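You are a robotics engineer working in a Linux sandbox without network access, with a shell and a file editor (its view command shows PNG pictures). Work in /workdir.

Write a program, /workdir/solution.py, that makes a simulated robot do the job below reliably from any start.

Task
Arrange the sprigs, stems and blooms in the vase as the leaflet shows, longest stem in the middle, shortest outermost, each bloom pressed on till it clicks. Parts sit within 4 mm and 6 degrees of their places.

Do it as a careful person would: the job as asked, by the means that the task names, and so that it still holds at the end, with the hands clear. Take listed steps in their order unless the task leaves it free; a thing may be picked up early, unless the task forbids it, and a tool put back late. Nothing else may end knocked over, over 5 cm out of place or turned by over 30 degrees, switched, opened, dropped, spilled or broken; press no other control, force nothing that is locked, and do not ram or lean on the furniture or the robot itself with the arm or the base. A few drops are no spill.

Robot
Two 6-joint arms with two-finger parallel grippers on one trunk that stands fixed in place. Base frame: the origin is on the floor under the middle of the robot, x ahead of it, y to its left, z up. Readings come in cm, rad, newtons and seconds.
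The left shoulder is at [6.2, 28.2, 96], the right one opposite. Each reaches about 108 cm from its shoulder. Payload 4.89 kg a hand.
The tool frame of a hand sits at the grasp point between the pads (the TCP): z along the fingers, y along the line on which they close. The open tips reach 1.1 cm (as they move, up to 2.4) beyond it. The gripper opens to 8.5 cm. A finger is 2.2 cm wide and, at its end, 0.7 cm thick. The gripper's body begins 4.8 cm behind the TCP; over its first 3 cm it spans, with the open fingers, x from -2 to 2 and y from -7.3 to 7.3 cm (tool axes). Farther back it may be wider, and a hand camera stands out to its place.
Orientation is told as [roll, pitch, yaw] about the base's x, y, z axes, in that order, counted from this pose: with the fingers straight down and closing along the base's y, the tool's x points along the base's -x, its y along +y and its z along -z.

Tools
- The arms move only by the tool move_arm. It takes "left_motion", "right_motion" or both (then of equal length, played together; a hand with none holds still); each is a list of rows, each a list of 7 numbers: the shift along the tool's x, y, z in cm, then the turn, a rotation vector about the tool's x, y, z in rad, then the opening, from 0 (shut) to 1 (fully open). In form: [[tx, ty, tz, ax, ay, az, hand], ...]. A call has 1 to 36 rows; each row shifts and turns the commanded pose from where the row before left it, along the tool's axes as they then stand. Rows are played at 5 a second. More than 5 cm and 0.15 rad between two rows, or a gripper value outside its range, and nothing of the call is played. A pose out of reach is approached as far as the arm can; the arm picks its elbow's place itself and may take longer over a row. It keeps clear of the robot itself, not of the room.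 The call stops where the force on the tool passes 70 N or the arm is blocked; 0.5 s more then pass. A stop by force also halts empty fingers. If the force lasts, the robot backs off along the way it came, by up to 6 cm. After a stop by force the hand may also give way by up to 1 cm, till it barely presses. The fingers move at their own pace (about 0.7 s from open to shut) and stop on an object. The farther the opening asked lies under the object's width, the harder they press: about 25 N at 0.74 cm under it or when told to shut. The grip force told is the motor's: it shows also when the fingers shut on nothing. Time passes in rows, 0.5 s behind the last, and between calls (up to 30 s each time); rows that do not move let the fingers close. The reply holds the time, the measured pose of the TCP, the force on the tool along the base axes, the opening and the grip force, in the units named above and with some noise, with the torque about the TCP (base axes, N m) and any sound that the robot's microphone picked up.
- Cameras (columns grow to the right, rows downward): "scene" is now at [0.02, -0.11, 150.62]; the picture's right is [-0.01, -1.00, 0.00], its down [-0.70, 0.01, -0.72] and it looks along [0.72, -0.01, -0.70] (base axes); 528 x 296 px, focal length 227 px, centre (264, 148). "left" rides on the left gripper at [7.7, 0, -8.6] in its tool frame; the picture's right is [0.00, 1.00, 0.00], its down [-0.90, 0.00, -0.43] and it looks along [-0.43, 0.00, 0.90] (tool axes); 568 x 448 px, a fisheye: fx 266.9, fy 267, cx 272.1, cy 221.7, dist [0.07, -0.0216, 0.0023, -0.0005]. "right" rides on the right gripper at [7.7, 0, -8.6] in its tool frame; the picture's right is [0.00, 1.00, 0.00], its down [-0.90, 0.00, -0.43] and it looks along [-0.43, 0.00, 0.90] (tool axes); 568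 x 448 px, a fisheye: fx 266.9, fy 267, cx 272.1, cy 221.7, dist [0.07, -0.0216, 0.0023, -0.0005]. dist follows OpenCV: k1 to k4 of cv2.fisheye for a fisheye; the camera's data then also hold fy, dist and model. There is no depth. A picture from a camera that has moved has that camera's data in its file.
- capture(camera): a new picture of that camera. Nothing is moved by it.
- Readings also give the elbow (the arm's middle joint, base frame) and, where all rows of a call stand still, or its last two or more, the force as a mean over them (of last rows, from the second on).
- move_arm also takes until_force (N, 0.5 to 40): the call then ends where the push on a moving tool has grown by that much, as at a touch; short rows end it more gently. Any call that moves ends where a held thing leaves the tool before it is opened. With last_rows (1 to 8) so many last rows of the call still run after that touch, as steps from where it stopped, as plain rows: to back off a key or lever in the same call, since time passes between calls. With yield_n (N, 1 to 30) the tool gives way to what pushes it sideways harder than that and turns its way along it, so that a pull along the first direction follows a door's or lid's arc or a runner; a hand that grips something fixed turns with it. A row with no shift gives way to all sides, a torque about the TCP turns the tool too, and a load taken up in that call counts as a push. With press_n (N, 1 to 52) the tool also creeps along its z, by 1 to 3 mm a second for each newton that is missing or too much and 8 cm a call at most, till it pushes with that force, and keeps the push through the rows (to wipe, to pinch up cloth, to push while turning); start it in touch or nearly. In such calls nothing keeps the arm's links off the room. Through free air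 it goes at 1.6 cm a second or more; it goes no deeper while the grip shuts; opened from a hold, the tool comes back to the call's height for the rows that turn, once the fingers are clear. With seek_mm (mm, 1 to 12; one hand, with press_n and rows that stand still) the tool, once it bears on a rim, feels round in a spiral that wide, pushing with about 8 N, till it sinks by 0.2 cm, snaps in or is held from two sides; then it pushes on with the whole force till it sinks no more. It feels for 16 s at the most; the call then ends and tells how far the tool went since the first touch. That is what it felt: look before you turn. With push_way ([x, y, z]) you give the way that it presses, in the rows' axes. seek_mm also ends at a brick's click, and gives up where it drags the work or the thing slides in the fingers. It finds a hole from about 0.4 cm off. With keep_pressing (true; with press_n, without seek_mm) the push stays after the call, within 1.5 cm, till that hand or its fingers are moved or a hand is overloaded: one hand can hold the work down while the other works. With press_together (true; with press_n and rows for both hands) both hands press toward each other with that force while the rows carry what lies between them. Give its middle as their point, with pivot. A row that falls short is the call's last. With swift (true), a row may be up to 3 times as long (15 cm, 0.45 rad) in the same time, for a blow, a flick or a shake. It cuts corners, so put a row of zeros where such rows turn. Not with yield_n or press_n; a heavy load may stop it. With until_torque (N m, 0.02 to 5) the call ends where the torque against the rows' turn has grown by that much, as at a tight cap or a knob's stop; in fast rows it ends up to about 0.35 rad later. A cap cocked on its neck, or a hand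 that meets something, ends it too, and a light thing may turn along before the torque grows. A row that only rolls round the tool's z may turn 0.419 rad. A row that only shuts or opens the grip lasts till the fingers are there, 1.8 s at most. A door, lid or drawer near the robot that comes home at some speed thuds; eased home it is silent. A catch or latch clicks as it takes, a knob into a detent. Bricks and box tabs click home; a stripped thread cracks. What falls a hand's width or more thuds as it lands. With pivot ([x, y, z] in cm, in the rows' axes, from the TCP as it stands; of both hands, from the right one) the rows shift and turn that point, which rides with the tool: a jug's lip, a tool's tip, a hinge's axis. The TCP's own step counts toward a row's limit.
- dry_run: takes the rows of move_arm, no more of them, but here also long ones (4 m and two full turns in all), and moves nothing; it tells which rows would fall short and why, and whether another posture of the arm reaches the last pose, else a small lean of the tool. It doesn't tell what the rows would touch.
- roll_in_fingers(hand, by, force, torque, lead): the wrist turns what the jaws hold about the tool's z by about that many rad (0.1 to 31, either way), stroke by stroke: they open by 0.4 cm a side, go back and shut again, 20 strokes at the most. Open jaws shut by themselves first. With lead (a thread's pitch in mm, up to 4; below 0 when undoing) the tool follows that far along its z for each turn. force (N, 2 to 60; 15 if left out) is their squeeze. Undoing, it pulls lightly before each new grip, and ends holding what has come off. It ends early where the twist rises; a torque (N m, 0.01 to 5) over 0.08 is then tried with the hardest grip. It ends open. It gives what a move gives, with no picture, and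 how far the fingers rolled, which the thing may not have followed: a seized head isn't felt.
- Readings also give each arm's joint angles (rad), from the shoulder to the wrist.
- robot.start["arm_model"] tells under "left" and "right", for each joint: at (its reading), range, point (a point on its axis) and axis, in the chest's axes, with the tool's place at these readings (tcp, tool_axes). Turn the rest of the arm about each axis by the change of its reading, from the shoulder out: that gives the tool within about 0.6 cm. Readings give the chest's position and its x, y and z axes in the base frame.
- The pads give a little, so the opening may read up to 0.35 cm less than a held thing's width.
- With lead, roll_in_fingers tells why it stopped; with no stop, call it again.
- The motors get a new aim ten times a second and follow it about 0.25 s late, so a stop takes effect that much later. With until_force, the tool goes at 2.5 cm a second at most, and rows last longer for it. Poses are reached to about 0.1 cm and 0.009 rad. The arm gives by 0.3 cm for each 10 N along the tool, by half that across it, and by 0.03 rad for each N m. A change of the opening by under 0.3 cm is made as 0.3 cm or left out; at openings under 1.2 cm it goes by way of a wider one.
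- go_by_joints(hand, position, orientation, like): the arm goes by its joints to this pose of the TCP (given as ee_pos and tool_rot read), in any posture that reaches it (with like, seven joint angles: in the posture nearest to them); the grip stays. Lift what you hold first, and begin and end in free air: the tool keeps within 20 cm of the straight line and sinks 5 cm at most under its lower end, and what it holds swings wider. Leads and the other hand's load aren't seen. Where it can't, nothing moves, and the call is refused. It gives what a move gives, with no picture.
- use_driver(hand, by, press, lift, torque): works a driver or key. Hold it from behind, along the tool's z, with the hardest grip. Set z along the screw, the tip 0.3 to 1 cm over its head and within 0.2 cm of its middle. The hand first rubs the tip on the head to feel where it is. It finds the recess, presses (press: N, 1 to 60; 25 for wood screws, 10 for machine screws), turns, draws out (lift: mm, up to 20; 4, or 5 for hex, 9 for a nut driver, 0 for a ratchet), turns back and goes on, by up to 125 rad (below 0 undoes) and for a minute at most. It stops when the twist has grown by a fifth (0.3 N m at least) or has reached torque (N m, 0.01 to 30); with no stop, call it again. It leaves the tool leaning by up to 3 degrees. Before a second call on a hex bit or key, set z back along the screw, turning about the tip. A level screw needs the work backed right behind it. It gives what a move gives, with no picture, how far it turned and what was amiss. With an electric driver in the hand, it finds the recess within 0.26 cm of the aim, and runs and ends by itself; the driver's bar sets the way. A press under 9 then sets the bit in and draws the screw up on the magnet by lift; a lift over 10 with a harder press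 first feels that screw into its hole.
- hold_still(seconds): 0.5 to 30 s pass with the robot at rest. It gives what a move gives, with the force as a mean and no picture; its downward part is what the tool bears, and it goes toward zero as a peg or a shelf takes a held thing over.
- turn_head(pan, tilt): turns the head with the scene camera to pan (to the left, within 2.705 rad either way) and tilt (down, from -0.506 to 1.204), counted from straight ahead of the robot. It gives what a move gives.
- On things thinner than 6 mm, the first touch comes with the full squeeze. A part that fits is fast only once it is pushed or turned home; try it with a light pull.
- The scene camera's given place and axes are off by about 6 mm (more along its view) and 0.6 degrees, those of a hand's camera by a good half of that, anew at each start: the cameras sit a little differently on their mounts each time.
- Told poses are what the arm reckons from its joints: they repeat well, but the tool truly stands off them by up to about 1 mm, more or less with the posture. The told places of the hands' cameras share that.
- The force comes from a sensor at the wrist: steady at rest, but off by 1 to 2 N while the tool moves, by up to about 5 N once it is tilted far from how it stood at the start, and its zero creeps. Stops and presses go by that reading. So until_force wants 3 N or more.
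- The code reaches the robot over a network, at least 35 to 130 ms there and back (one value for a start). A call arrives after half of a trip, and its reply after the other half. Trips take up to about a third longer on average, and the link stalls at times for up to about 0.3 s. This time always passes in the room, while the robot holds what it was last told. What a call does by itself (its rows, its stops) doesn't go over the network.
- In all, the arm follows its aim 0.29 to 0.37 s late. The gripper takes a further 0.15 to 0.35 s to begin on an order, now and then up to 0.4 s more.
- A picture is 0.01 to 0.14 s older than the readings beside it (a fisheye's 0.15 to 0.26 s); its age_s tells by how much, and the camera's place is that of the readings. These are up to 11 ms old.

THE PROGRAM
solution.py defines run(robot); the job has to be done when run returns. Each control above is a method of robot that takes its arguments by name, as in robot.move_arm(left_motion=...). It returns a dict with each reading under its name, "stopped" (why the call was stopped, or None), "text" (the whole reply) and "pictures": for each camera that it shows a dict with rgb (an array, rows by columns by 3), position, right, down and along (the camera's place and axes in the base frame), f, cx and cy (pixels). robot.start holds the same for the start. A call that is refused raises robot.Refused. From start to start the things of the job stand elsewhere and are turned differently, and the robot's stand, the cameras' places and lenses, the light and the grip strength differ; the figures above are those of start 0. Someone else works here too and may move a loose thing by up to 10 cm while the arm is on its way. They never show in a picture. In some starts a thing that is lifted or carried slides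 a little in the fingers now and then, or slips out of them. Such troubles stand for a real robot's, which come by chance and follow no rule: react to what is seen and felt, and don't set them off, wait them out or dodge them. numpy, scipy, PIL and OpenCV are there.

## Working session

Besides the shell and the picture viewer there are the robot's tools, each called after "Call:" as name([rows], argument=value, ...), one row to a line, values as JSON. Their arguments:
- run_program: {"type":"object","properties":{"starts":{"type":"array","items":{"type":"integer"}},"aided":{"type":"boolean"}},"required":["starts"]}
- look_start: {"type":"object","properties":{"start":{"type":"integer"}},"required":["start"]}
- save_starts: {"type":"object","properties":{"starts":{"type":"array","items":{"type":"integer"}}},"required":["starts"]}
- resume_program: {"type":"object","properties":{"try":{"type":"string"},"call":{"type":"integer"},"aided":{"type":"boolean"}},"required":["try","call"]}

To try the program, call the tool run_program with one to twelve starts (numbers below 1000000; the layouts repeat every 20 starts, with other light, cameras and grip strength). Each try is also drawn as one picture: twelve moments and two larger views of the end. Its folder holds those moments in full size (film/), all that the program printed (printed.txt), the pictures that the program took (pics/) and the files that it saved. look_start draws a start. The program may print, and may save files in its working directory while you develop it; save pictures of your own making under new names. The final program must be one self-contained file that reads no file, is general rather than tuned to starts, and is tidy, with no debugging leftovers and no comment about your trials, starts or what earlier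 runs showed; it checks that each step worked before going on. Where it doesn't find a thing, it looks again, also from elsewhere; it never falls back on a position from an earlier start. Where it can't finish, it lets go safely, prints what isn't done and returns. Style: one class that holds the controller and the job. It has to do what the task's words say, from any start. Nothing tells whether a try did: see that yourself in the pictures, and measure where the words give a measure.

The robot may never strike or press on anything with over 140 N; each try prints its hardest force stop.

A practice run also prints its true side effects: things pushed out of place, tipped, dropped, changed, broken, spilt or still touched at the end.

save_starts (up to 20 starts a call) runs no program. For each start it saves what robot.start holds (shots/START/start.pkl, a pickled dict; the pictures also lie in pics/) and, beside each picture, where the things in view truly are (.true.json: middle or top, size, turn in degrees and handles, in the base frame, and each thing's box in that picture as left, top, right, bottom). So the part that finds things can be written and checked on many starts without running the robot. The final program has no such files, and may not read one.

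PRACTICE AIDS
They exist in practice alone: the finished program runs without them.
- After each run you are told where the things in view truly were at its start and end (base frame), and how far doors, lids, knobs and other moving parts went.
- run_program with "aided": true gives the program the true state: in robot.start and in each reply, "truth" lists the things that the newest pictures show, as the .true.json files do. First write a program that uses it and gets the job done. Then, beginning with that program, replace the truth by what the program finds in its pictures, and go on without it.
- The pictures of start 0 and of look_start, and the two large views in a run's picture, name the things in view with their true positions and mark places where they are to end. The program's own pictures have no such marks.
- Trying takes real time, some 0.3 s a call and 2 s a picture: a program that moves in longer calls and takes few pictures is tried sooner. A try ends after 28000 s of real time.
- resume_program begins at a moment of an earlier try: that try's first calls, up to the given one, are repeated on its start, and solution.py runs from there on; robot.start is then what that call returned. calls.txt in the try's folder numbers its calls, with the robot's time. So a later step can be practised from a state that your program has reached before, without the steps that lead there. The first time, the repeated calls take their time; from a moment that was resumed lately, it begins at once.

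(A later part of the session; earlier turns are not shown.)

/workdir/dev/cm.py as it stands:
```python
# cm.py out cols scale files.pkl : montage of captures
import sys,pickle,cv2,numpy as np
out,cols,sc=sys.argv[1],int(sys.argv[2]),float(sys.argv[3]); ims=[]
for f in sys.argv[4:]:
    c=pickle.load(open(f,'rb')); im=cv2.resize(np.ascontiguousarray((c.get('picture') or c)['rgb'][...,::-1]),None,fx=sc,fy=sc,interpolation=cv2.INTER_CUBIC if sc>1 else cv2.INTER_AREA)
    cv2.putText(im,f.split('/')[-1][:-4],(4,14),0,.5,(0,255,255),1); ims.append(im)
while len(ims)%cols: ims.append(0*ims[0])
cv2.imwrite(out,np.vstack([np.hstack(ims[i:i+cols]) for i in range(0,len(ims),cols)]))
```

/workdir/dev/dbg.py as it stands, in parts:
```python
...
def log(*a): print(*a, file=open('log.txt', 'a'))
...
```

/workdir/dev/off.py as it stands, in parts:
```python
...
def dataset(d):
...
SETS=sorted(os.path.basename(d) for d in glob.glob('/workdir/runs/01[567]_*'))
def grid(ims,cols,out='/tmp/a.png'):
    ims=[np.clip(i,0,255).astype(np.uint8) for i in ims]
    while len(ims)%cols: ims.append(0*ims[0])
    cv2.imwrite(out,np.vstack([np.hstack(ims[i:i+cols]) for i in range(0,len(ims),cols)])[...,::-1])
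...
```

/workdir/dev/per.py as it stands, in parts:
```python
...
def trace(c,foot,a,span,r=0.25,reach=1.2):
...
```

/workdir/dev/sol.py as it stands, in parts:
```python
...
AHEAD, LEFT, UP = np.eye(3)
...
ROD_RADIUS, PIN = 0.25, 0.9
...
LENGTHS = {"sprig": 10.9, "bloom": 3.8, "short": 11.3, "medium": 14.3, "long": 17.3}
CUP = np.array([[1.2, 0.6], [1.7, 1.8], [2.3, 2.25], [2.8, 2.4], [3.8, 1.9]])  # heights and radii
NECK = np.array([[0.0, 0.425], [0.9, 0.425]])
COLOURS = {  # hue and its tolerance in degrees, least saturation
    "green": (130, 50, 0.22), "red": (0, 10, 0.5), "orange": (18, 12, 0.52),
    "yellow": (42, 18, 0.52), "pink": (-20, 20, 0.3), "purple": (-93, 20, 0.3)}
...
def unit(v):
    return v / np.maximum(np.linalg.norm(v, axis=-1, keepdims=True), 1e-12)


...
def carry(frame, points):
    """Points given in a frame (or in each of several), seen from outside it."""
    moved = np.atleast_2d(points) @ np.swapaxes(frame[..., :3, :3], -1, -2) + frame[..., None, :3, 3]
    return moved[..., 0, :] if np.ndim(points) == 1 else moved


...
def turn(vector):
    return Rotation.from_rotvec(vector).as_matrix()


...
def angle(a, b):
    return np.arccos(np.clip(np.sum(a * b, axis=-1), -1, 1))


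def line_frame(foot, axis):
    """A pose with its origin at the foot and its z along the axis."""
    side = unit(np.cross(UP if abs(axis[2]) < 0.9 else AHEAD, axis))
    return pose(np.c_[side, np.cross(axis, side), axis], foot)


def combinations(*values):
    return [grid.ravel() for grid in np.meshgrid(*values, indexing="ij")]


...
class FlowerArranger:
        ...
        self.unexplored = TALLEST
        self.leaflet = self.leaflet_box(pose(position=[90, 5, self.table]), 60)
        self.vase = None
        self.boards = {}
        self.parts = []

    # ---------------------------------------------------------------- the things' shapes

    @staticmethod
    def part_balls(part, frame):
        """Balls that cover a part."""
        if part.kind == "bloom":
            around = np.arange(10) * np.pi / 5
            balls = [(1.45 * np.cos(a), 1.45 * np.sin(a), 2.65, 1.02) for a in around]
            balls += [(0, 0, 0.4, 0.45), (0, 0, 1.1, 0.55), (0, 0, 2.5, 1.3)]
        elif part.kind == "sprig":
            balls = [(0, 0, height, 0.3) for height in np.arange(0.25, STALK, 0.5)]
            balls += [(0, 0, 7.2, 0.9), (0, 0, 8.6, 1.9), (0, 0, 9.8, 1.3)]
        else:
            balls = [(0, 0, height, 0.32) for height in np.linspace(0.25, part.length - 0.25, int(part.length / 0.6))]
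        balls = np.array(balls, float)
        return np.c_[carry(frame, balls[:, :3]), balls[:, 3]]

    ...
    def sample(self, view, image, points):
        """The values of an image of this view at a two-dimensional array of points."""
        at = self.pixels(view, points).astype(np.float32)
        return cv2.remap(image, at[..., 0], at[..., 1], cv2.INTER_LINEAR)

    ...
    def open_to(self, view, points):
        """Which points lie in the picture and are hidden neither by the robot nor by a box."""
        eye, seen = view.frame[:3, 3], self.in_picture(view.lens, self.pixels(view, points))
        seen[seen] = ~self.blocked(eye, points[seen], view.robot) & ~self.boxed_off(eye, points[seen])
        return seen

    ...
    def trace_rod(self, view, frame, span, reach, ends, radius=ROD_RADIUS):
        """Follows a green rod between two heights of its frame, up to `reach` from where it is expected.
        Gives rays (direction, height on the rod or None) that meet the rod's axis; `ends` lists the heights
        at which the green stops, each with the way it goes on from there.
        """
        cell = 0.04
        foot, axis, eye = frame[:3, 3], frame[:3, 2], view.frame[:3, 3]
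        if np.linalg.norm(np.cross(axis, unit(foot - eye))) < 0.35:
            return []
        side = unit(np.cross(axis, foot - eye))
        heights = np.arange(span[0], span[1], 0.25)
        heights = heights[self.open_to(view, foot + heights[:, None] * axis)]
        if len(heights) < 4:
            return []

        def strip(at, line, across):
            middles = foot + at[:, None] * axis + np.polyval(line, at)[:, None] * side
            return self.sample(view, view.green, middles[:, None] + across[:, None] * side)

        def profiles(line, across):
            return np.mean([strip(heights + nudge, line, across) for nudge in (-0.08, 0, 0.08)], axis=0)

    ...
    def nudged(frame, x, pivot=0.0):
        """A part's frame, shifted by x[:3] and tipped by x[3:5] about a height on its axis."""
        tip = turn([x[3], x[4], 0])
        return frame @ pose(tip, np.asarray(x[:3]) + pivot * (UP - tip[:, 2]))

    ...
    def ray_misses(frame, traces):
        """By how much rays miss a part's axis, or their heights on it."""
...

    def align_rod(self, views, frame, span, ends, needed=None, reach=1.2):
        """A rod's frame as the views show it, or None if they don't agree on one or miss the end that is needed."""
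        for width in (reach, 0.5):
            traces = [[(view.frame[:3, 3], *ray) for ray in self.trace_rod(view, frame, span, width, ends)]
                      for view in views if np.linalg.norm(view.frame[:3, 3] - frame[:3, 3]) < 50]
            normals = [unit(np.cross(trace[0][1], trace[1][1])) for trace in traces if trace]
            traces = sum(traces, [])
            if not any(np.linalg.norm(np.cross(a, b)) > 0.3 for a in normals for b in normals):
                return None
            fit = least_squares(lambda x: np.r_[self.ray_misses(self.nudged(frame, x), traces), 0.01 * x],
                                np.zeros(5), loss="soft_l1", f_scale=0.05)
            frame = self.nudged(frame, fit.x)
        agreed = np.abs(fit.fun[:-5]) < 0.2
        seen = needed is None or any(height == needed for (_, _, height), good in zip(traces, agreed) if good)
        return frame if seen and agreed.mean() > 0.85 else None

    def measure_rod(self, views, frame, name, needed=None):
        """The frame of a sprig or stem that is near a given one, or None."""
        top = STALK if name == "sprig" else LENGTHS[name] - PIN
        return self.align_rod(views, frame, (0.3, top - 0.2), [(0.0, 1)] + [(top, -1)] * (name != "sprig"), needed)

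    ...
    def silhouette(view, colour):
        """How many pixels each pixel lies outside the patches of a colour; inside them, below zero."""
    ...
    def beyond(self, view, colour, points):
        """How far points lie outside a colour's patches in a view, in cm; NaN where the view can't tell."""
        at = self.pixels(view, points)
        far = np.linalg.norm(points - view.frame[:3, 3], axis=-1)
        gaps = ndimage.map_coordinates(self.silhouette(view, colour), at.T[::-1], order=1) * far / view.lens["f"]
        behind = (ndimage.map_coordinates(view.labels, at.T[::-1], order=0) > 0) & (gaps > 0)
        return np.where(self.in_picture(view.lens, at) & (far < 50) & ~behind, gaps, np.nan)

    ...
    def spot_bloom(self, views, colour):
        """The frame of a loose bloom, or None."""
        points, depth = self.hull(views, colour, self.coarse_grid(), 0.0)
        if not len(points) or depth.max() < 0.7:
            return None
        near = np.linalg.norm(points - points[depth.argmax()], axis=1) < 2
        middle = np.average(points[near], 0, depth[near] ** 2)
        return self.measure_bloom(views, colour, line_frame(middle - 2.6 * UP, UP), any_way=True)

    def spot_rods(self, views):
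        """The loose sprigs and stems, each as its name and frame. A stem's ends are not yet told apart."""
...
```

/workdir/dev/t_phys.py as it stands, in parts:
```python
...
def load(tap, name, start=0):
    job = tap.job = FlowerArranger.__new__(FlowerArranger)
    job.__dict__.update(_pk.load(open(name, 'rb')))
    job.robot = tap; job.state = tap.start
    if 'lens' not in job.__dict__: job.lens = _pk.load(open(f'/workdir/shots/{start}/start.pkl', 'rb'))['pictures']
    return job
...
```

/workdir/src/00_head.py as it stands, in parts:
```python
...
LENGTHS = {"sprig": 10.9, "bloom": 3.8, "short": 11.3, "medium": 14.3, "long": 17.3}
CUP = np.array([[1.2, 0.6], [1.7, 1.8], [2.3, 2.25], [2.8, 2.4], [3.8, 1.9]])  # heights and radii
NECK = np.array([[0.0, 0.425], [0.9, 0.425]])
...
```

View /tmp/a.png

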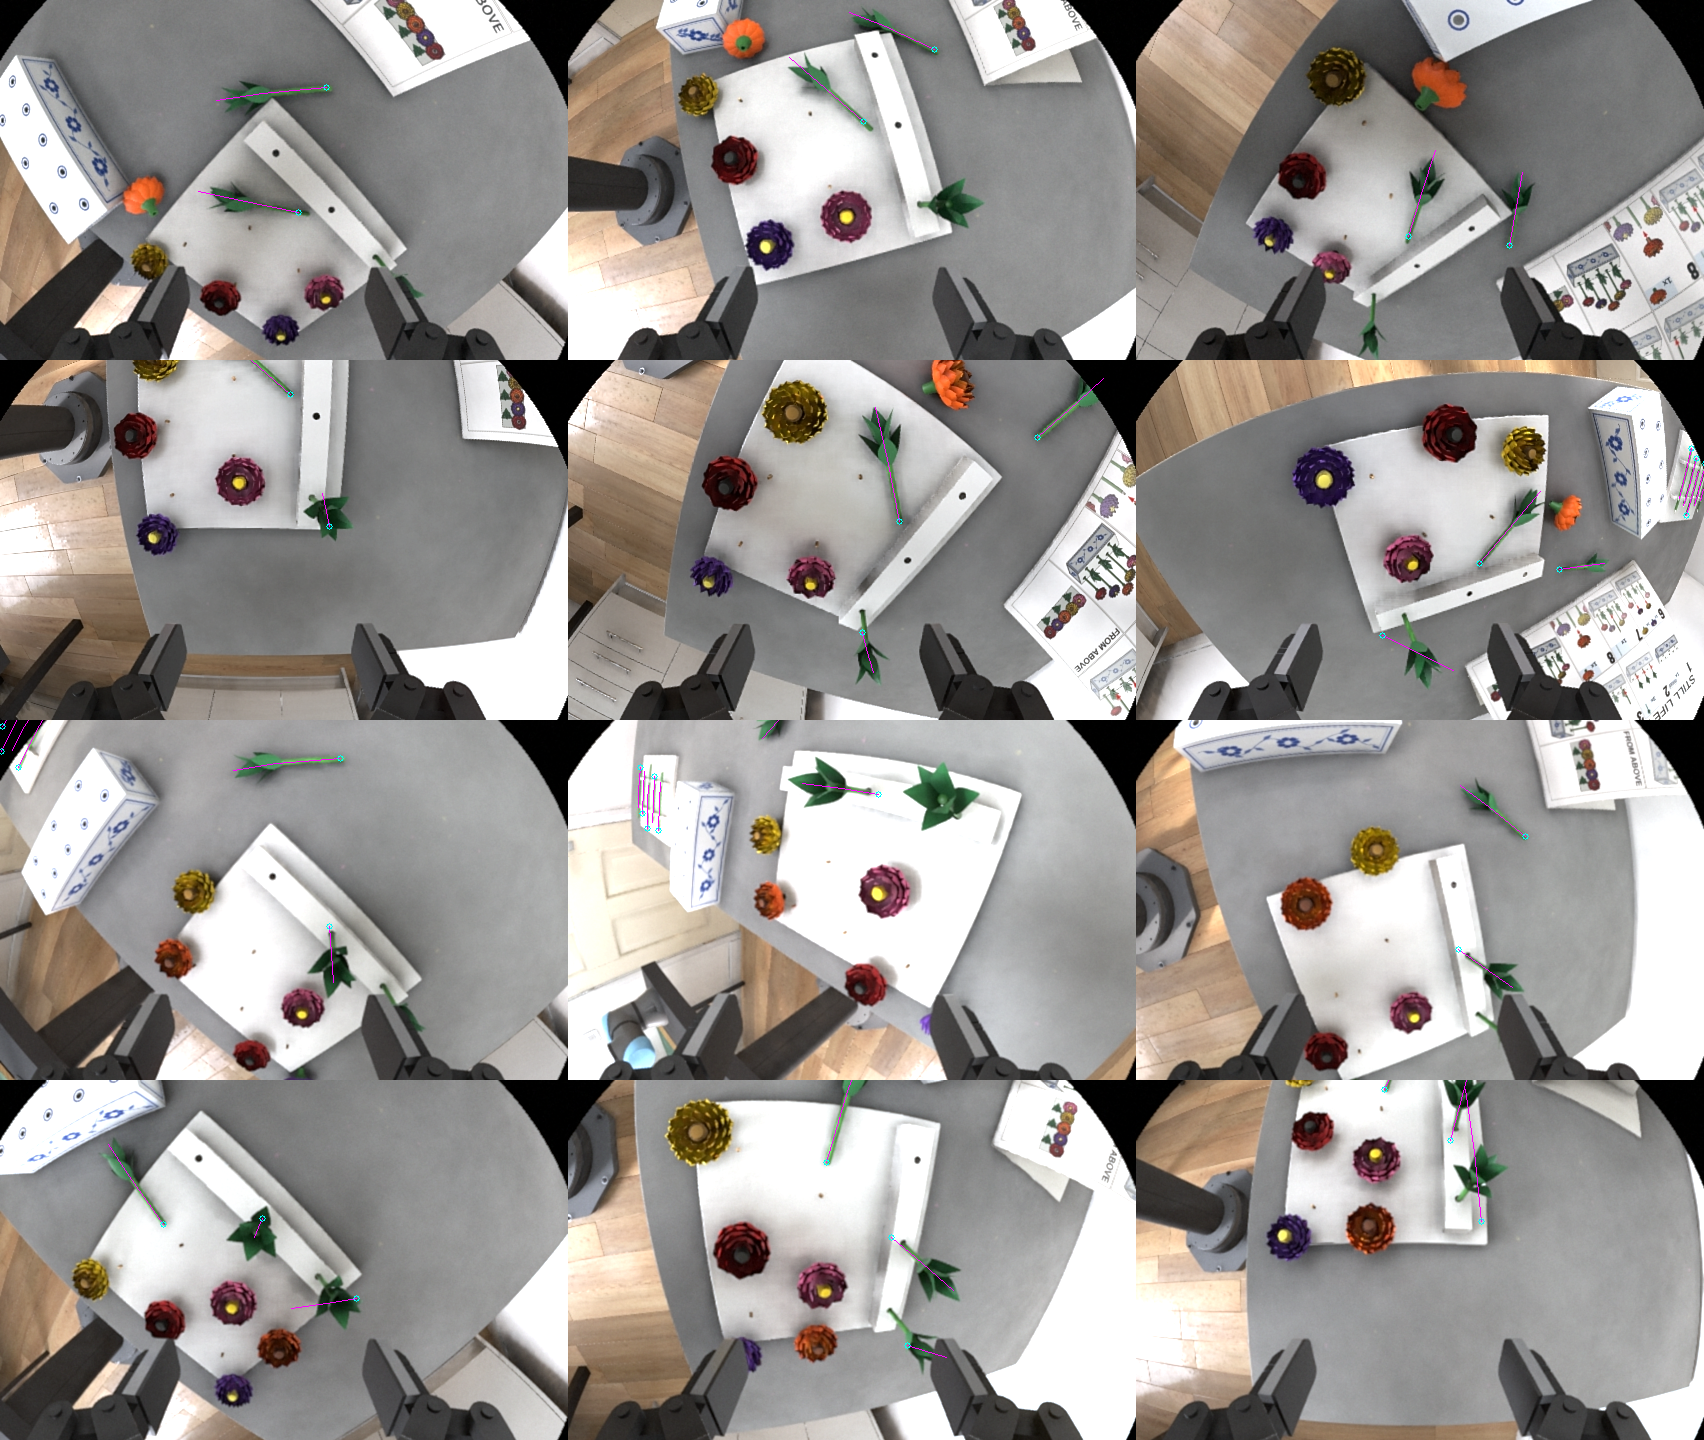

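```bash
cd /workdir; ls runs/00[5789]_start*/*.pkl runs/01[0-4]*/*.pkl | tr '\n' ' '; python3 dev/cm.py /tmp/a.png 3 1 runs/009_start0/c008.pkl $(ls runs/010_start0/c*.pkl | head -3) $(ls runs/012_start0/c*.pkl | head -2)
```

```text
runs/005_start0/g.pkl runs/005_start0/ho0.pkl runs/005_start0/ho1.pkl runs/005_start0/pre.pkl runs/005_start0/stL0.pkl runs/005_start0/stL1.pkl runs/005_start0/stR.pkl runs/005_start0/stR0.pkl runs/005_start0/stR1.pkl runs/005_start12/g84.pkl runs/005_start12/g85.5.pkl runs/005_start12/g87.pkl runs/005_start12/spL0.pkl runs/005_start12/spL1.pkl runs/005_start12/spL2.pkl runs/005_start12/spL3.pkl runs/005_start12/spR.pkl runs/005_start6/blL0.pkl runs/005_start6/blL1.pkl runs/005_start6/blL2.pkl runs/005_start6/blL3.pkl runs/005_start6/blR.pkl runs/005_start6/g.pkl runs/005_start6/pre.pkl runs/007_start0/c002.pkl runs/007_start0/c004.pkl runs/007_start0/c006.pkl runs/007_start0/c008.pkl runs/007_start0/c011.pkl runs/007_start0/c013.pkl runs/007_start0/c015.pkl runs/007_start0/c017.pkl runs/007_start0/c033.pkl runs/007_start0/c035.pkl runs/007_start0/c037.pkl runs/007_start0/c051.pkl runs/007_start0/c054.pkl runs/007_start0/job.pkl runs/008_start0/c044.pkl runs/008_start0/c046.pkl runs/008_start0/job.pkl runs/009_start0/c008.pkl runs/009_start0/job.pkl runs/010_start0/c006.pkl runs/010_start0/c017.pkl runs/010_start0/c026.pkl runs/011_start0/c003.pkl runs/011_start0/c007.pkl runs/011_start0/c011.pkl runs/011_start0/c015.pkl runs/011_start0/c019.pkl runs/012_start0/c009.pkl runs/012_start0/c015.pkl runs/012_start0/c020.pkl runs/013_start0/c012.pkl runs/013_start0/c019.pkl runs/013_start0/c023.pkl 
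```

View /tmp/a.png

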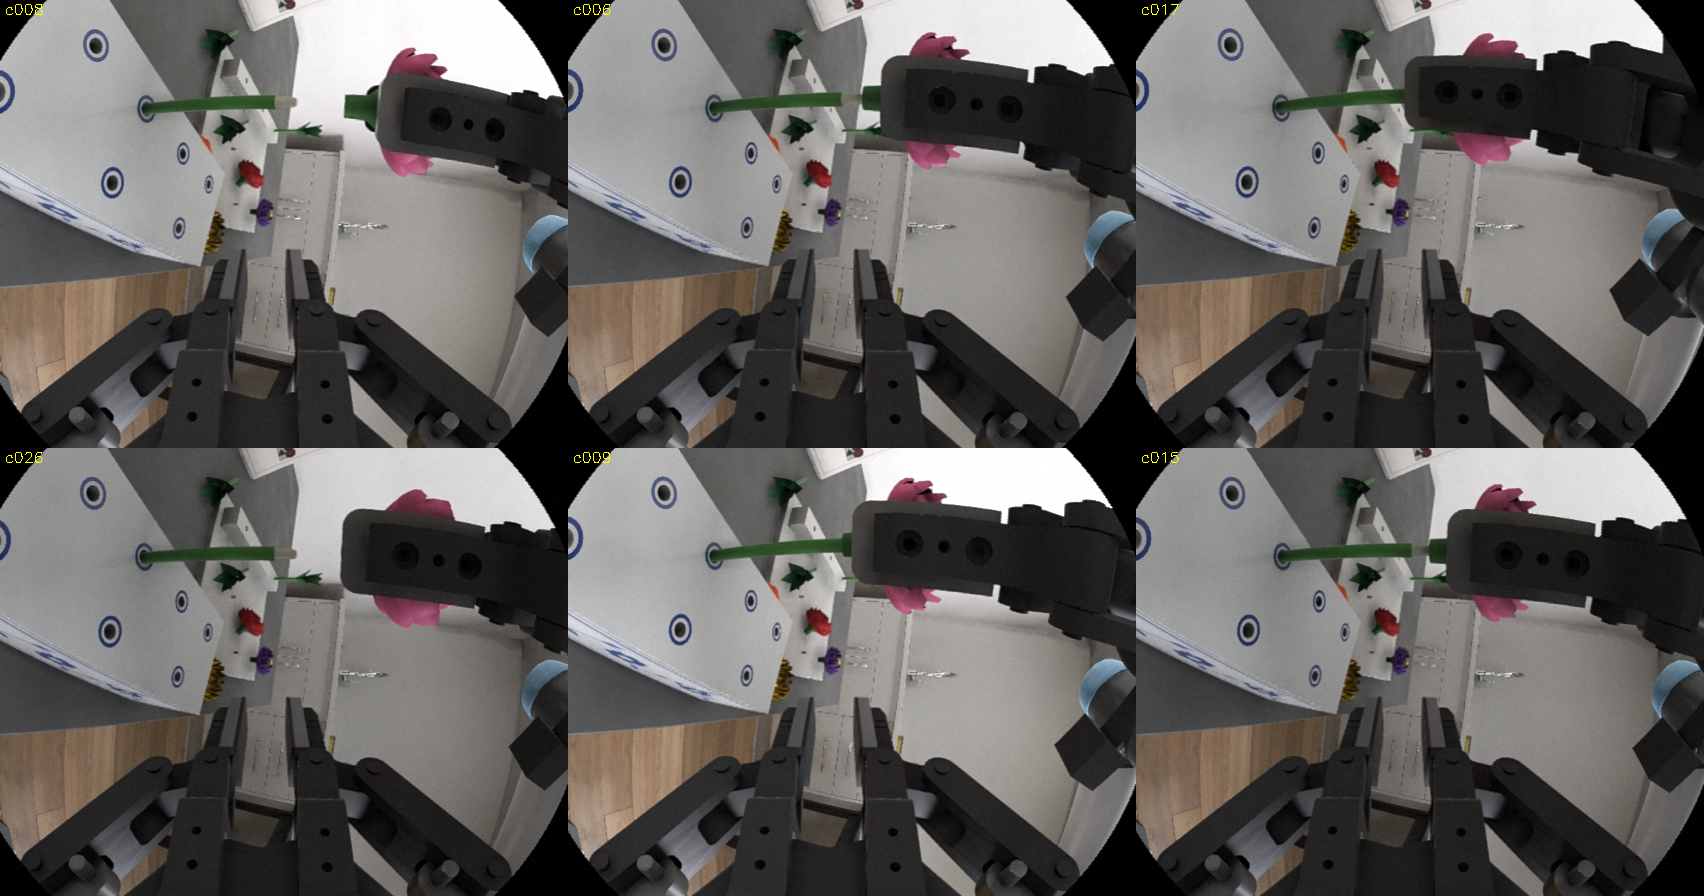

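```bash
cd /workdir; cat > src/52_bloom.py <<'E'
    # ---------------------------------------------------------------- measuring blooms

    @staticmethod
    def cup_points(frame, normals):
        """The points of a bloom's cup that lie farthest along the normals."""
        axis = frame[:3, 2]
        outward = unit(normals - np.outer(normals @ axis, axis))
        points = frame[:3, 3] + CUP[:, :1, None] * axis + CUP[:, 1:, None] * outward
        return points[(points * normals).sum(-1).argmax(0), np.arange(len(normals))]

    def cup_planes(self, view, colour, middle):
        """The normals of planes through the eye that touch the patches of a colour near a point."""
        eye = view.frame[:3, 3]
        sight = line_frame(eye, unit(middle - eye))[:3, :3]
        rays = self.rays(view, np.argwhere(np.abs(self.silhouette(view, colour) + 0.5) < 0.3)[:, ::-1]) @ sight
        rays = rays[rays[:, 2] > np.cos(3.7 / np.linalg.norm(middle - eye))]
        if len(rays) < 20 or np.linalg.norm(middle - eye) > 50:
            return np.zeros((0, 3))
        around = turn(np.outer(np.arange(24) * np.pi / 12, UP))[:, :2, 0]
        reach = (rays[:, :2] / rays[:, 2:] @ around.T).max(0) + 0.5 / view.lens["f"]
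        return unit(np.c_[around, -reach]) @ sight.T

    def fit_bloom(self, views, planes, frame, traces=()):
        """The frame in which a bloom touches the planes and its neck meets the traces, and the cup's misses."""
        planes = [normals[self.open_to(view, self.cup_points(frame, normals))] for view, normals in zip(views, planes)]
        if sum(len(normals) > 3 for normals in planes) < 2:
            return None, None
        eyes = np.repeat([view.frame[:3, 3] for view in views], list(map(len, planes)), axis=0)
        normals = np.vstack(planes)

        def misses(x):
            bloom = self.nudged(frame, x, CUP_MIDDLE)
            cup = ((self.cup_points(bloom, normals) - eyes) * normals).sum(1) + x[5]
            return np.r_[cup, 5 * self.ray_misses(bloom, traces), x * [0.02, 0.02, 0.02, 0.1, 0.1, 1]]

        fit = least_squares(misses, np.zeros(6), loss="soft_l1", f_scale=0.08, xtol=1e-3, ftol=1e-3)
        return self.nudged(frame, fit.x, CUP_MIDDLE), np.abs(fit.fun[:len(normals)])

    def measure_bloom(self, views, colour, frame, any_way=False, neck_needed=False):
        """The frame of a bloom near a given one, or None. With `any_way` its axis is not known beforehand."""
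        middle = carry(frame, CUP_MIDDLE * UP)
        planes = [self.cup_planes(view, colour, middle) for view in views]
        tilt, heading = combinations((1.0, 2.1), np.arange(6) * np.pi / 3)
        axes = np.vstack([np.c_[np.sin(tilt) * np.cos(heading), np.sin(tilt) * np.sin(heading), np.cos(tilt)], UP, -UP])
        best = np.inf, None
        for axis in axes if any_way else [frame[:3, 2]]:
            bloom, misses = self.fit_bloom(views, planes, line_frame(middle - CUP_MIDDLE * axis, axis))
            if bloom is not None:
                neck = carry(bloom, 0.4 * UP)[None]
                gaps = [self.beyond(view, "green", neck)[0] for view in views if self.open_to(view, neck)[0]]
                cost = np.minimum(misses, 0.4).mean() + 0.3 * np.nansum(np.clip(gaps, -0.2, 0.3)) / max(len(gaps), 1)
                best = min(best, (cost, bloom), key=lambda option: option[0])
        frame, necks = best[1], []
        for reach in (0.7, 0.3):
            if frame is None:
                return None
            necks = [[(view.frame[:3, 3], *ray) for ray in self.trace_rod(view, frame, (0.1, 0.8), reach, [(0.0, 1)], NECK_RADIUS)]
                     for view in views if np.linalg.norm(view.frame[:3, 3] - middle) < 25]
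            frame, misses = self.fit_bloom(views, planes, frame, sum(necks, []))
        log('   bloom', round(best[0], 3), [len(n) for n in necks], None if frame is None else (round(np.median(misses), 3), len(misses), self.ray_misses(frame, sum(necks, []))))
        if frame is None or np.median(misses) > 0.2 or (neck_needed and not self.crosswise(necks)):
            return None
        return frame

E
python3 - <<'E'
def sub(f,a,b,c=1):
    s=open(f).read(); assert a in s,(f,a); open(f,'w').write(s.replace(a,b,c))
sub('/workdir/src/00_head.py',"NECK = np.array([[0.0, 0.425], [0.9, 0.425]])\n","CUP_MIDDLE, NECK_RADIUS = 2.7, 0.425\n")
sub('/workdir/src/50_rod.py',"""            normals = [unit(np.cross(trace[0][1], trace[1][1])) for trace in traces if trace]
            traces = sum(traces, [])
            if not any(np.linalg.norm(np.cross(a, b)) > 0.3 for a in normals for b in normals):
                return None
""","""            if not self.crosswise(traces):
                return None
            traces = sum(traces, [])
""")
sub('/workdir/src/50_rod.py',"""    def align_rod(""","""    @staticmethod
    def crosswise(traces):
        \"\"\"Whether the traces of several views show a rod from different sides.\"\"\"
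        normals = [unit(np.cross(trace[0][1], trace[1][1])) for trace in traces if trace]
        return any(np.linalg.norm(np.cross(a, b)) > 0.3 for a in normals for b in normals)

    def align_rod(""")
sub('/workdir/src/50_rod.py',"heights = np.arange(span[0], span[1], 0.25)","step = min(0.25, np.ptp(span) / 8)\n        heights = np.arange(*span, step)")
sub('/workdir/src/50_rod.py',"for nudge in (-0.08, 0, 0.08)]","for nudge in (-step / 3, 0, step / 3)]")
sub('/workdir/src/55_parts.py',"line_frame(middle - 2.6 * UP, UP)","line_frame(middle - CUP_MIDDLE * UP, UP)")
E
cat > /tmp/s6.py <<'E'
import sys; sys.path.insert(0,'/workdir/dev')
from off import *
import sol
sol.log=lambda *a: print('      ',*a) if len(sys.argv)>2 else None
def err(F,t):
    if F is None: return 'None'
    e=np.array(t['centre'])-carry(F,1.9*UP); return f"{np.linalg.norm(e[:2]):.2f}/{e[2]:+.2f}/{np.degrees(angle(F[:3,2],UP)):.0f}({t['tilt']})"
for d in SETS:
    if len(sys.argv)>1 and sys.argv[1] not in d: continue
    job,g=dataset(d); vs=g['calib']+g['survey']
    job.boards,job.leaflet=pickle.load(open(f'/tmp/b_{d}.pkl','rb')); t0=time.time(); out=[]
    for c in list(COLOURS)[1:]:
        F=job.spot_bloom(vs,c); t=next(t for t in job.truth if t['name']==c+' bloom')
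        out.append(c[:2]+' '+err(F,t))
        for k,v in g.items():
            if k[0]==c+' bloom' and F is not None: out[-1]+=' => '+err(job.measure_bloom(v,c,F),t)
    print(d[-2:],round(time.time()-t0,1),' | '.join(out))
E
python3 /tmp/s6.py
```

```text
20 7.9 re 0.13/+0.27/5(0) | or 0.17/-0.04/119(120) => 0.11/-0.08/120(120) | ye 0.12/+0.39/2(0) | pi 0.29/+0.30/6(0) | pu 0.07/+0.21/6(0)
25 7.3 re 0.23/+0.07/51(51) => 0.26/+0.19/52(51) | or 0.17/+0.20/46(51) | ye 0.28/+0.18/51(50) | pi 0.12/+0.36/9(0) | pu 0.17/+0.26/10(0)
21 7.3 re 0.12/+0.17/51(51) => 0.09/+0.17/51(51) | or 0.13/+0.38/4(0) | ye 0.15/+0.37/0(0) | pi 0.17/+0.34/5(0) | pu 0.07/+0.32/4(0)
22 7.1 re 0.07/+0.41/2(0) | or 0.07/+0.37/1(0) => 0.12/+0.34/5(0) | ye 0.03/+0.47/3(0) | pi 0.07/+0.34/7(0) | pu 0.10/+0.38/11(0)
23 7.1 re 0.04/+0.35/4(0) | or 0.09/+0.38/2(0) | ye 0.06/+0.37/0(0) | pi 0.06/+0.37/2(0) | pu 0.03/+0.39/2(0) => 0.01/+0.39/3(0)
26 8.3 re 0.10/+0.36/3(0) => 0.13/+0.25/11(0) | or 0.09/+0.32/1(0) | ye 0.04/+0.35/3(0) | pi 0.02/+0.30/7(0) | pu 0.15/+0.33/10(0)
27 8.1 re 0.14/+0.25/4(0) | or 0.05/+0.32/3(0) => 0.05/+0.33/3(0) | ye 0.16/+0.34/5(0) | pi 0.07/+0.32/9(0) | pu 0.13/+0.35/7(0)
29 5.1 re 0.11/+0.27/7(0) | or 0.01/+0.36/3(0) => 0.06/+0.32/4(0) | ye 0.06/+0.36/1(0) | pi 0.06/+0.30/5(0) | pu 0.19/+0.30/8(0)
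30 5.2 re 0.18/+0.35/4(0) | or 0.13/+0.18/47(51) => 0.19/-0.10/34(51) | ye 0.12/+0.34/3(0) | pi 0.12/+0.35/6(0) | pu 0.16/+0.41/12(0)
33 4.7 re 0.15/+0.29/2(0) | or 0.11/+0.41/0(0) | ye 0.11/+0.50/0(0) | pi 0.10/+0.38/6(0) | pu None
35 5.4 re 0.21/+0.38/2(0) | or 0.06/+0.33/5(0) | ye 0.22/+0.14/54(51) => 0.21/+0.03/52(51) | pi 0.16/+0.35/6(0) | pu 0.18/+0.36/8(0)
36 8.1 re 0.03/+0.38/3(0) | or 0.06/+0.30/1(0) | ye 0.32/+0.05/56(51) => 0.25/+0.03/52(51) | pi 0.06/+0.30/3(0) | pu 0.17/+0.30/10(0)
37 7.8 re 0.02/+0.30/3(0) | or 0.11/+0.42/6(0) | ye 0.11/+0.43/7(0) => 0.13/+0.33/3(0) | pi 0.05/+0.39/4(0) | pu 0.04/+0.43/4(0)
39 8.0 re 0.18/+0.27/3(0) | or 0.15/+0.30/3(0) | ye 0.12/+0.29/1(0) | pi 0.18/-1.47/174(0) => 0.13/-1.51/175(0) | pu 0.18/+0.28/8(0)
```

```bash
cd /workdir; cat > /tmp/s7.py <<'E'
import sys; sys.path.insert(0,'/workdir/dev')
from off import *
import sol
sol.log=lambda *a: None
D={c:[] for c in list(COLOURS)[1:]}
for d in SETS:
    job,g=dataset(d); vs=sum([v for k,v in g.items() if k!='leaflet'],[])
    job.boards,job.leaflet=pickle.load(open(f'/tmp/b_{d}.pkl','rb'))
    for c in D:
        t=next(t for t in job.truth if t['name']==c+' bloom')
        if t['tilt']<2: a=UP
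        else:
            F=job.spot_bloom(g['calib']+g['survey'],c); h=unit(F[:3,2]*[1,1,0]); a=h*np.sin(np.radians(t['tilt']))+UP*np.cos(np.radians(t['tilt']))
        F=line_frame(np.array(t['centre'])-1.9*a,a)
        for v in vs:
            r=np.linalg.norm(v.frame[:3,3]-F[:3,3])
            if r>36: continue
            N=job.cup_planes(v,c,carry(F,2.5*UP))
            if not len(N): continue
            N=N[job.open_to(v,job.cup_points(F,N))]
            D[c]+=[(np.degrees(angle(n,a)),n@(v.frame[:3,3]-F[:3,3]),r) for n in N]
pickle.dump(D,open('/tmp/prof.pkl','wb'))
th=np.arange(10,180,10)
print('th    ',th)
print('model ',np.array([(CUP[:,0]*np.cos(np.radians(t))+CUP[:,1]*np.sin(np.radians(t))).max() for t in th]))
for c,x in D.items():
    x=np.array(x); print(f'{c:6}',np.array([np.median(x[abs(x[:,0]-t)<5,1]-(2.7*np.cos(np.radians(x[abs(x[:,0]-t)<5,0]))-2.7*np.cos(np.radians(t)))) if (abs(x[:,0]-t)<5).sum()>3 else np.nan for t in th]))
E
python3 /tmp/s7.py
```

```text
Traceback (most recent call last):
  File "/tmp/s7.py", line 13, in <module>
    F=job.spot_bloom(g['calib']+g['survey'],c); h=unit(F[:3,2]*[1,1,0]); a=h*np.sin(np.radians(t['tilt']))+UP*np.cos(np.radians(t['tilt']))
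                                                       ~^^^^^^
TypeError: 'NoneType' object is not subscriptable
```

```bash
cd /workdir; sed -i "s/F=job.spot_bloom(g\['calib'\]+g\['survey'\],c); h=/F=job.spot_bloom(g['calib']+g['survey'],c)\n            if F is None: print(d,c,t); continue\n            h=/" /tmp/s7.py; python3 /tmp/s7.py
```

```text
016_start33 purple {'name': 'purple bloom', 'centre': [67.3, -37.9, 75.5], 'size': [4.9, 4.9, 3.8], 'yaw': -113.0, 'tilt': 51, 'foot_top_z': [72.0, 79.0]}
th     [ 10  20  30  40  50  60  70  80  90 100 110 120 130 140 150 160 170]
model  [ 4.07  4.22  4.24  4.13  3.9   3.55  3.21  2.85  2.4   1.88  1.33  0.8   0.29 -0.15 -0.57 -0.92 -1.08]
red    [ 3.87  3.98  3.95  3.86  3.66  3.42  3.1   2.73  2.32  1.88  1.42  0.9   0.4  -0.04 -0.56 -0.92 -1.15]
orange [ 4.05  4.03  4.01  3.83  3.66  3.43  3.12  2.73  2.31  1.89  1.42  0.93  0.44  0.02 -0.47 -0.86 -1.11]
yellow [ 3.88  3.97  3.91  3.75  3.63  3.41  3.14  2.74  2.32  1.89  1.43  0.93  0.44  0.03 -0.4  -0.75 -1.02]
pink   [  nan  3.9   3.94  3.82  3.66  3.42  3.12  2.77  2.36  1.94  1.47  0.98  0.47 -0.04 -0.57 -1.04   nan]
purple [  nan  3.75  3.81  3.75  3.6   3.39  3.11  2.74  2.33  1.88  1.43  0.92  0.44 -0.11 -0.6  -1.07   nan]
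```

```bash
cd /workdir; python3 - <<'E'
def sub(f,a,b,c=1):
    s=open(f).read(); assert a in s,(f,a); open(f,'w').write(s.replace(a,b,c))
sub('/workdir/src/00_head.py',"CUP = np.array([[1.2, 0.6], [1.7, 1.8], [2.3, 2.25], [2.8, 2.4], [3.8, 1.9]])  # heights and radii","CUP = np.array([[1.25, 1.68, 1.82, 2.1, 2.45, 2.9, 3.25, 3.6, 3.75],  # a bloom's heights and radii\n                [0.7, 1.88, 2.1, 2.28, 2.33, 2.26, 2.05, 1.63, 1.2]]).T")
sub('/workdir/src/00_head.py',"CUP_MIDDLE, NECK_RADIUS = 2.7","CUP_MIDDLE, NECK_RADIUS = 2.55")
sub('/workdir/src/52_bloom.py','''                neck = carry(bloom, 0.4 * UP)[None]
                gaps = [self.beyond(view, "green", neck)[0] for view in views if self.open_to(view, neck)[0]]
                cost = np.minimum(misses, 0.4).mean() + 0.3 * np.nansum(np.clip(gaps, -0.2, 0.3)) / max(len(gaps), 1)
''','''                neck = carry(bloom, 0.4 * UP)[None]
                gaps = [np.fmin(self.beyond(view, "green", neck)[0], 0.3) for view in views if self.open_to(view, neck)[0]
                        and angle(unit(view.frame[:3, 3] - neck[0]), bloom[:3, 2]) > 1.15]
                cost = np.minimum(misses, 0.4).mean() + 0.3 * sum(gaps) / len(views)
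''')
E
python3 /tmp/s6.py
```

```text
20 5.0 re 0.15/-0.01/4(0) | or 0.01/+0.03/120(120) => 0.12/-0.11/120(120) | ye 0.09/+0.10/0(0) | pi 0.24/+0.01/3(0) | pu 0.10/-0.05/4(0)
25 5.1 re 0.11/-0.03/50(51) => 0.02/-0.01/51(51) | or 0.17/+0.03/47(51) | ye 0.07/+0.07/50(50) | pi 0.09/+0.12/4(0) | pu 0.12/+0.03/7(0)
21 4.7 re 0.09/+0.02/50(51) => 0.10/+0.00/52(51) | or 0.08/+0.07/3(0) | ye 0.16/+0.08/1(0) | pi 0.13/+0.08/2(0) | pu 0.05/+0.06/4(0)
22 4.6 re 0.05/+0.11/2(0) | or 0.11/+0.09/3(0) => 0.05/+0.03/2(0) | ye 0.00/+0.18/1(0) | pi 0.06/+0.10/3(0) | pu 0.03/+0.15/9(0)
23 4.5 re 0.04/+0.09/3(0) | or 0.06/+0.09/3(0) | ye 0.05/+0.08/1(0) | pi 0.02/+0.10/1(0) | pu 0.04/+0.10/1(0) => 0.05/+0.09/2(0)
26 4.7 re 0.08/+0.06/2(0) => 0.05/-0.01/6(0) | or 0.10/+0.02/3(0) | ye 0.08/+0.07/0(0) | pi 0.07/+0.05/3(0) | pu 0.07/+0.08/5(0)
27 4.6 re 0.16/-0.02/2(0) | or 0.09/+0.04/4(0) => 0.05/+0.04/2(0) | ye 0.20/+0.04/2(0) | pi 0.07/+0.09/7(0) | pu 0.13/+0.08/4(0)
29 4.6 re 0.05/-0.01/6(0) | or 0.03/+0.06/2(0) => 0.04/+0.03/3(0) | ye 0.07/+0.06/1(0) | pi 0.03/+0.12/8(0) | pu 0.11/+0.08/5(0)
30 4.5 re 0.20/+0.09/7(0) | or 0.03/+0.00/49(51) => 0.08/-0.23/38(51) | ye 0.12/+0.05/2(0) | pi 0.06/+0.10/2(0) | pu 0.08/+0.21/10(0)
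33 3.9 re 0.17/+0.02/0(0) | or 0.12/+0.11/0(0) | ye 0.11/+0.20/1(0) | pi 0.14/+0.13/3(0) | pu None
35 4.3 re 0.20/+0.09/2(0) | or 0.09/+0.03/3(0) | ye 0.11/+0.02/54(51) => 0.09/-0.07/52(51) | pi 0.15/+0.07/2(0) | pu 0.21/+0.08/4(0)
36 4.3 re 0.03/+0.09/1(0) | or 0.05/+0.01/0(0) | ye 0.10/-0.05/52(51) => 0.11/-0.10/54(51) | pi 0.03/+0.02/1(0) | pu 0.09/+0.07/7(0)
37 4.2 re 0.02/+0.05/2(0) | or 0.05/+0.12/4(0) | ye 0.04/+0.13/3(0) => 0.07/+0.03/1(0) | pi 0.04/+0.10/1(0) | pu 0.06/+0.13/4(0)
39 4.3 re 0.16/-0.02/3(0) | or 0.16/+0.02/3(0) | ye 0.12/-0.01/2(0) | pi 0.18/+0.02/2(0) => 0.08/-0.02/2(0) | pu 0.13/+0.04/5(0)
```

```bash
cd /workdir; cat > /tmp/s8.py <<'E'
import sys; sys.path.insert(0,'/workdir/dev')
from off import *
import sol
sol.log=lambda *a: None
ims=[]
for d in SETS:
    job,g=dataset(d); vs=g['calib']+g['survey']
    job.boards,job.leaflet=pickle.load(open(f'/tmp/b_{d}.pkl','rb'))
    out=[]; row=[]
    for n,F in job.spot_rods(vs):
        if n=='sprig': continue
        F=job.measure_rod(vs,F,n); L=LENGTHS[n]-PIN
        if F is None: out.append('None'); continue
        if F[0,2]<0: F=line_frame(carry(F,L*UP),-F[:3,2])
        cues=[]
        for end,a in ((F[:3,3],-F[:3,2]),(carry(F,L*UP),F[:3,2])):
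            P=[]
            for v in g['survey'][3:]:
                if not job.open_to(v,(end+a*.6)[None])[0]: continue
                side=unit(np.cross(a,end-v.frame[:3,3])); side*=np.sign(side[1])
                pts=end+np.arange(-.6,1.6,.04)[:,None,None]*a+np.arange(-20,21)[:,None]*.04*side
                P.append(job.sample(v,v.rgb,pts))
            P=np.mean(P,0) if P else np.zeros((55,41,3))
            row.append(np.clip((P-np.median(P))*2.5+140,0,255))
            core=P[24:34,17:24].mean((0,1)); fl=(P[24:34,6:11].mean((0,1))+P[24:34,30:35].mean((0,1)))/2; bey=P[44:52,17:24].mean((0,1))-(P[44:52,6:11].mean((0,1))+P[44:52,30:35].mean((0,1)))/2
            cues.append(core-fl)
        out.append(f"{cues[0][0]-cues[0][2]:.1f},{cues[0].mean():.0f} > {cues[1][0]-cues[1][2]:.1f},{cues[1].mean():.0f}")
    ims+=(row+[0*row[0]]*10)[:10]
    print(d[-2:],' | '.join(out))
grid([cv2.resize(i,None,fx=2,fy=2) for i in ims],20)
E
python3 /tmp/s8.py
```

```text
20 -0.7,0 > 6.1,22 | 0.0,-1 > 4.7,8 | 0.2,2 > 5.6,-3 | 0.2,-0 > 5.6,17 | -0.1,1 > 5.7,13
25 0.2,1 > 3.1,5 | -0.6,-2 > 4.5,3 | 1.0,-1 > 5.6,2 | -0.4,-0 > 3.4,11 | -0.4,-0 > 3.7,18
21 -0.4,5 > 2.1,34 | 0.3,-5 > 3.7,-3 | -1.0,9 > 3.4,-1 | 0.2,0 > 3.3,-4
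22 0.3,-3 > 1.9,29 | -0.2,-1 > 0.3,27 | -0.4,-2 > 3.2,14 | 0.8,-1 > 3.4,28 | -0.2,-2 > 1.9,21
23 0.5,-3 > -7.4,41 | 0.3,-1 > -4.0,27 | -0.6,1 > 4.3,15 | -0.4,1 > -0.3,31 | 0.1,0 > -2.1,39
26 0.2,-0 > 5.2,25 | 0.2,1 > 4.8,3 | -0.0,1 > 4.8,-3 | 0.3,-0 > 5.2,16 | 0.1,-1 > 5.6,9
27 0.1,-1 > 3.8,26 | -0.0,-0 > 3.9,15 | -0.2,1 > 4.8,4 | -0.2,-1 > 3.3,37 | -0.2,-0 > 4.8,36
29 -0.5,-1 > 6.3,5 | 0.0,4 > 5.9,8 | -0.2,1 > 6.2,22 | -0.5,0 > 5.8,25
30 0.3,-2 > 3.5,15 | 1.3,-13 > 2.8,17 | -0.7,14 > -1.5,36 | -0.7,0 > 0.6,42 | -0.0,0 > 1.2,35
33 0.2,0 > 1.6,18 | 0.4,-3 > 4.5,11 | 1.0,-1 > 4.0,5 | -0.4,0 > 3.3,16 | 0.1,-2 > 3.6,22
35 0.8,-1 > -1.0,33 | -0.9,1 > 5.0,-4 | -1.5,12 > 4.3,6 | -0.9,1 > 4.0,-6 | 0.2,-1 > 4.1,6
36 0.1,1 > 5.2,20 | -0.3,-0 > 3.0,15 | 0.1,-1 > 4.5,14 | -0.1,-0 > 5.2,31 | 0.4,-2 > 4.6,36
37 0.3,-4 > 4.0,27 | 0.1,-3 > 2.8,7 | 0.1,-3 > 3.6,-3 | 0.1,-2 > 2.8,1
39 -0.1,-3 > 2.3,22 | 0.2,0 > 0.8,23 | 0.2,-0 > 2.6,15 | -0.1,-0 > 1.2,19 | -0.4,-0 > 2.3,24
```

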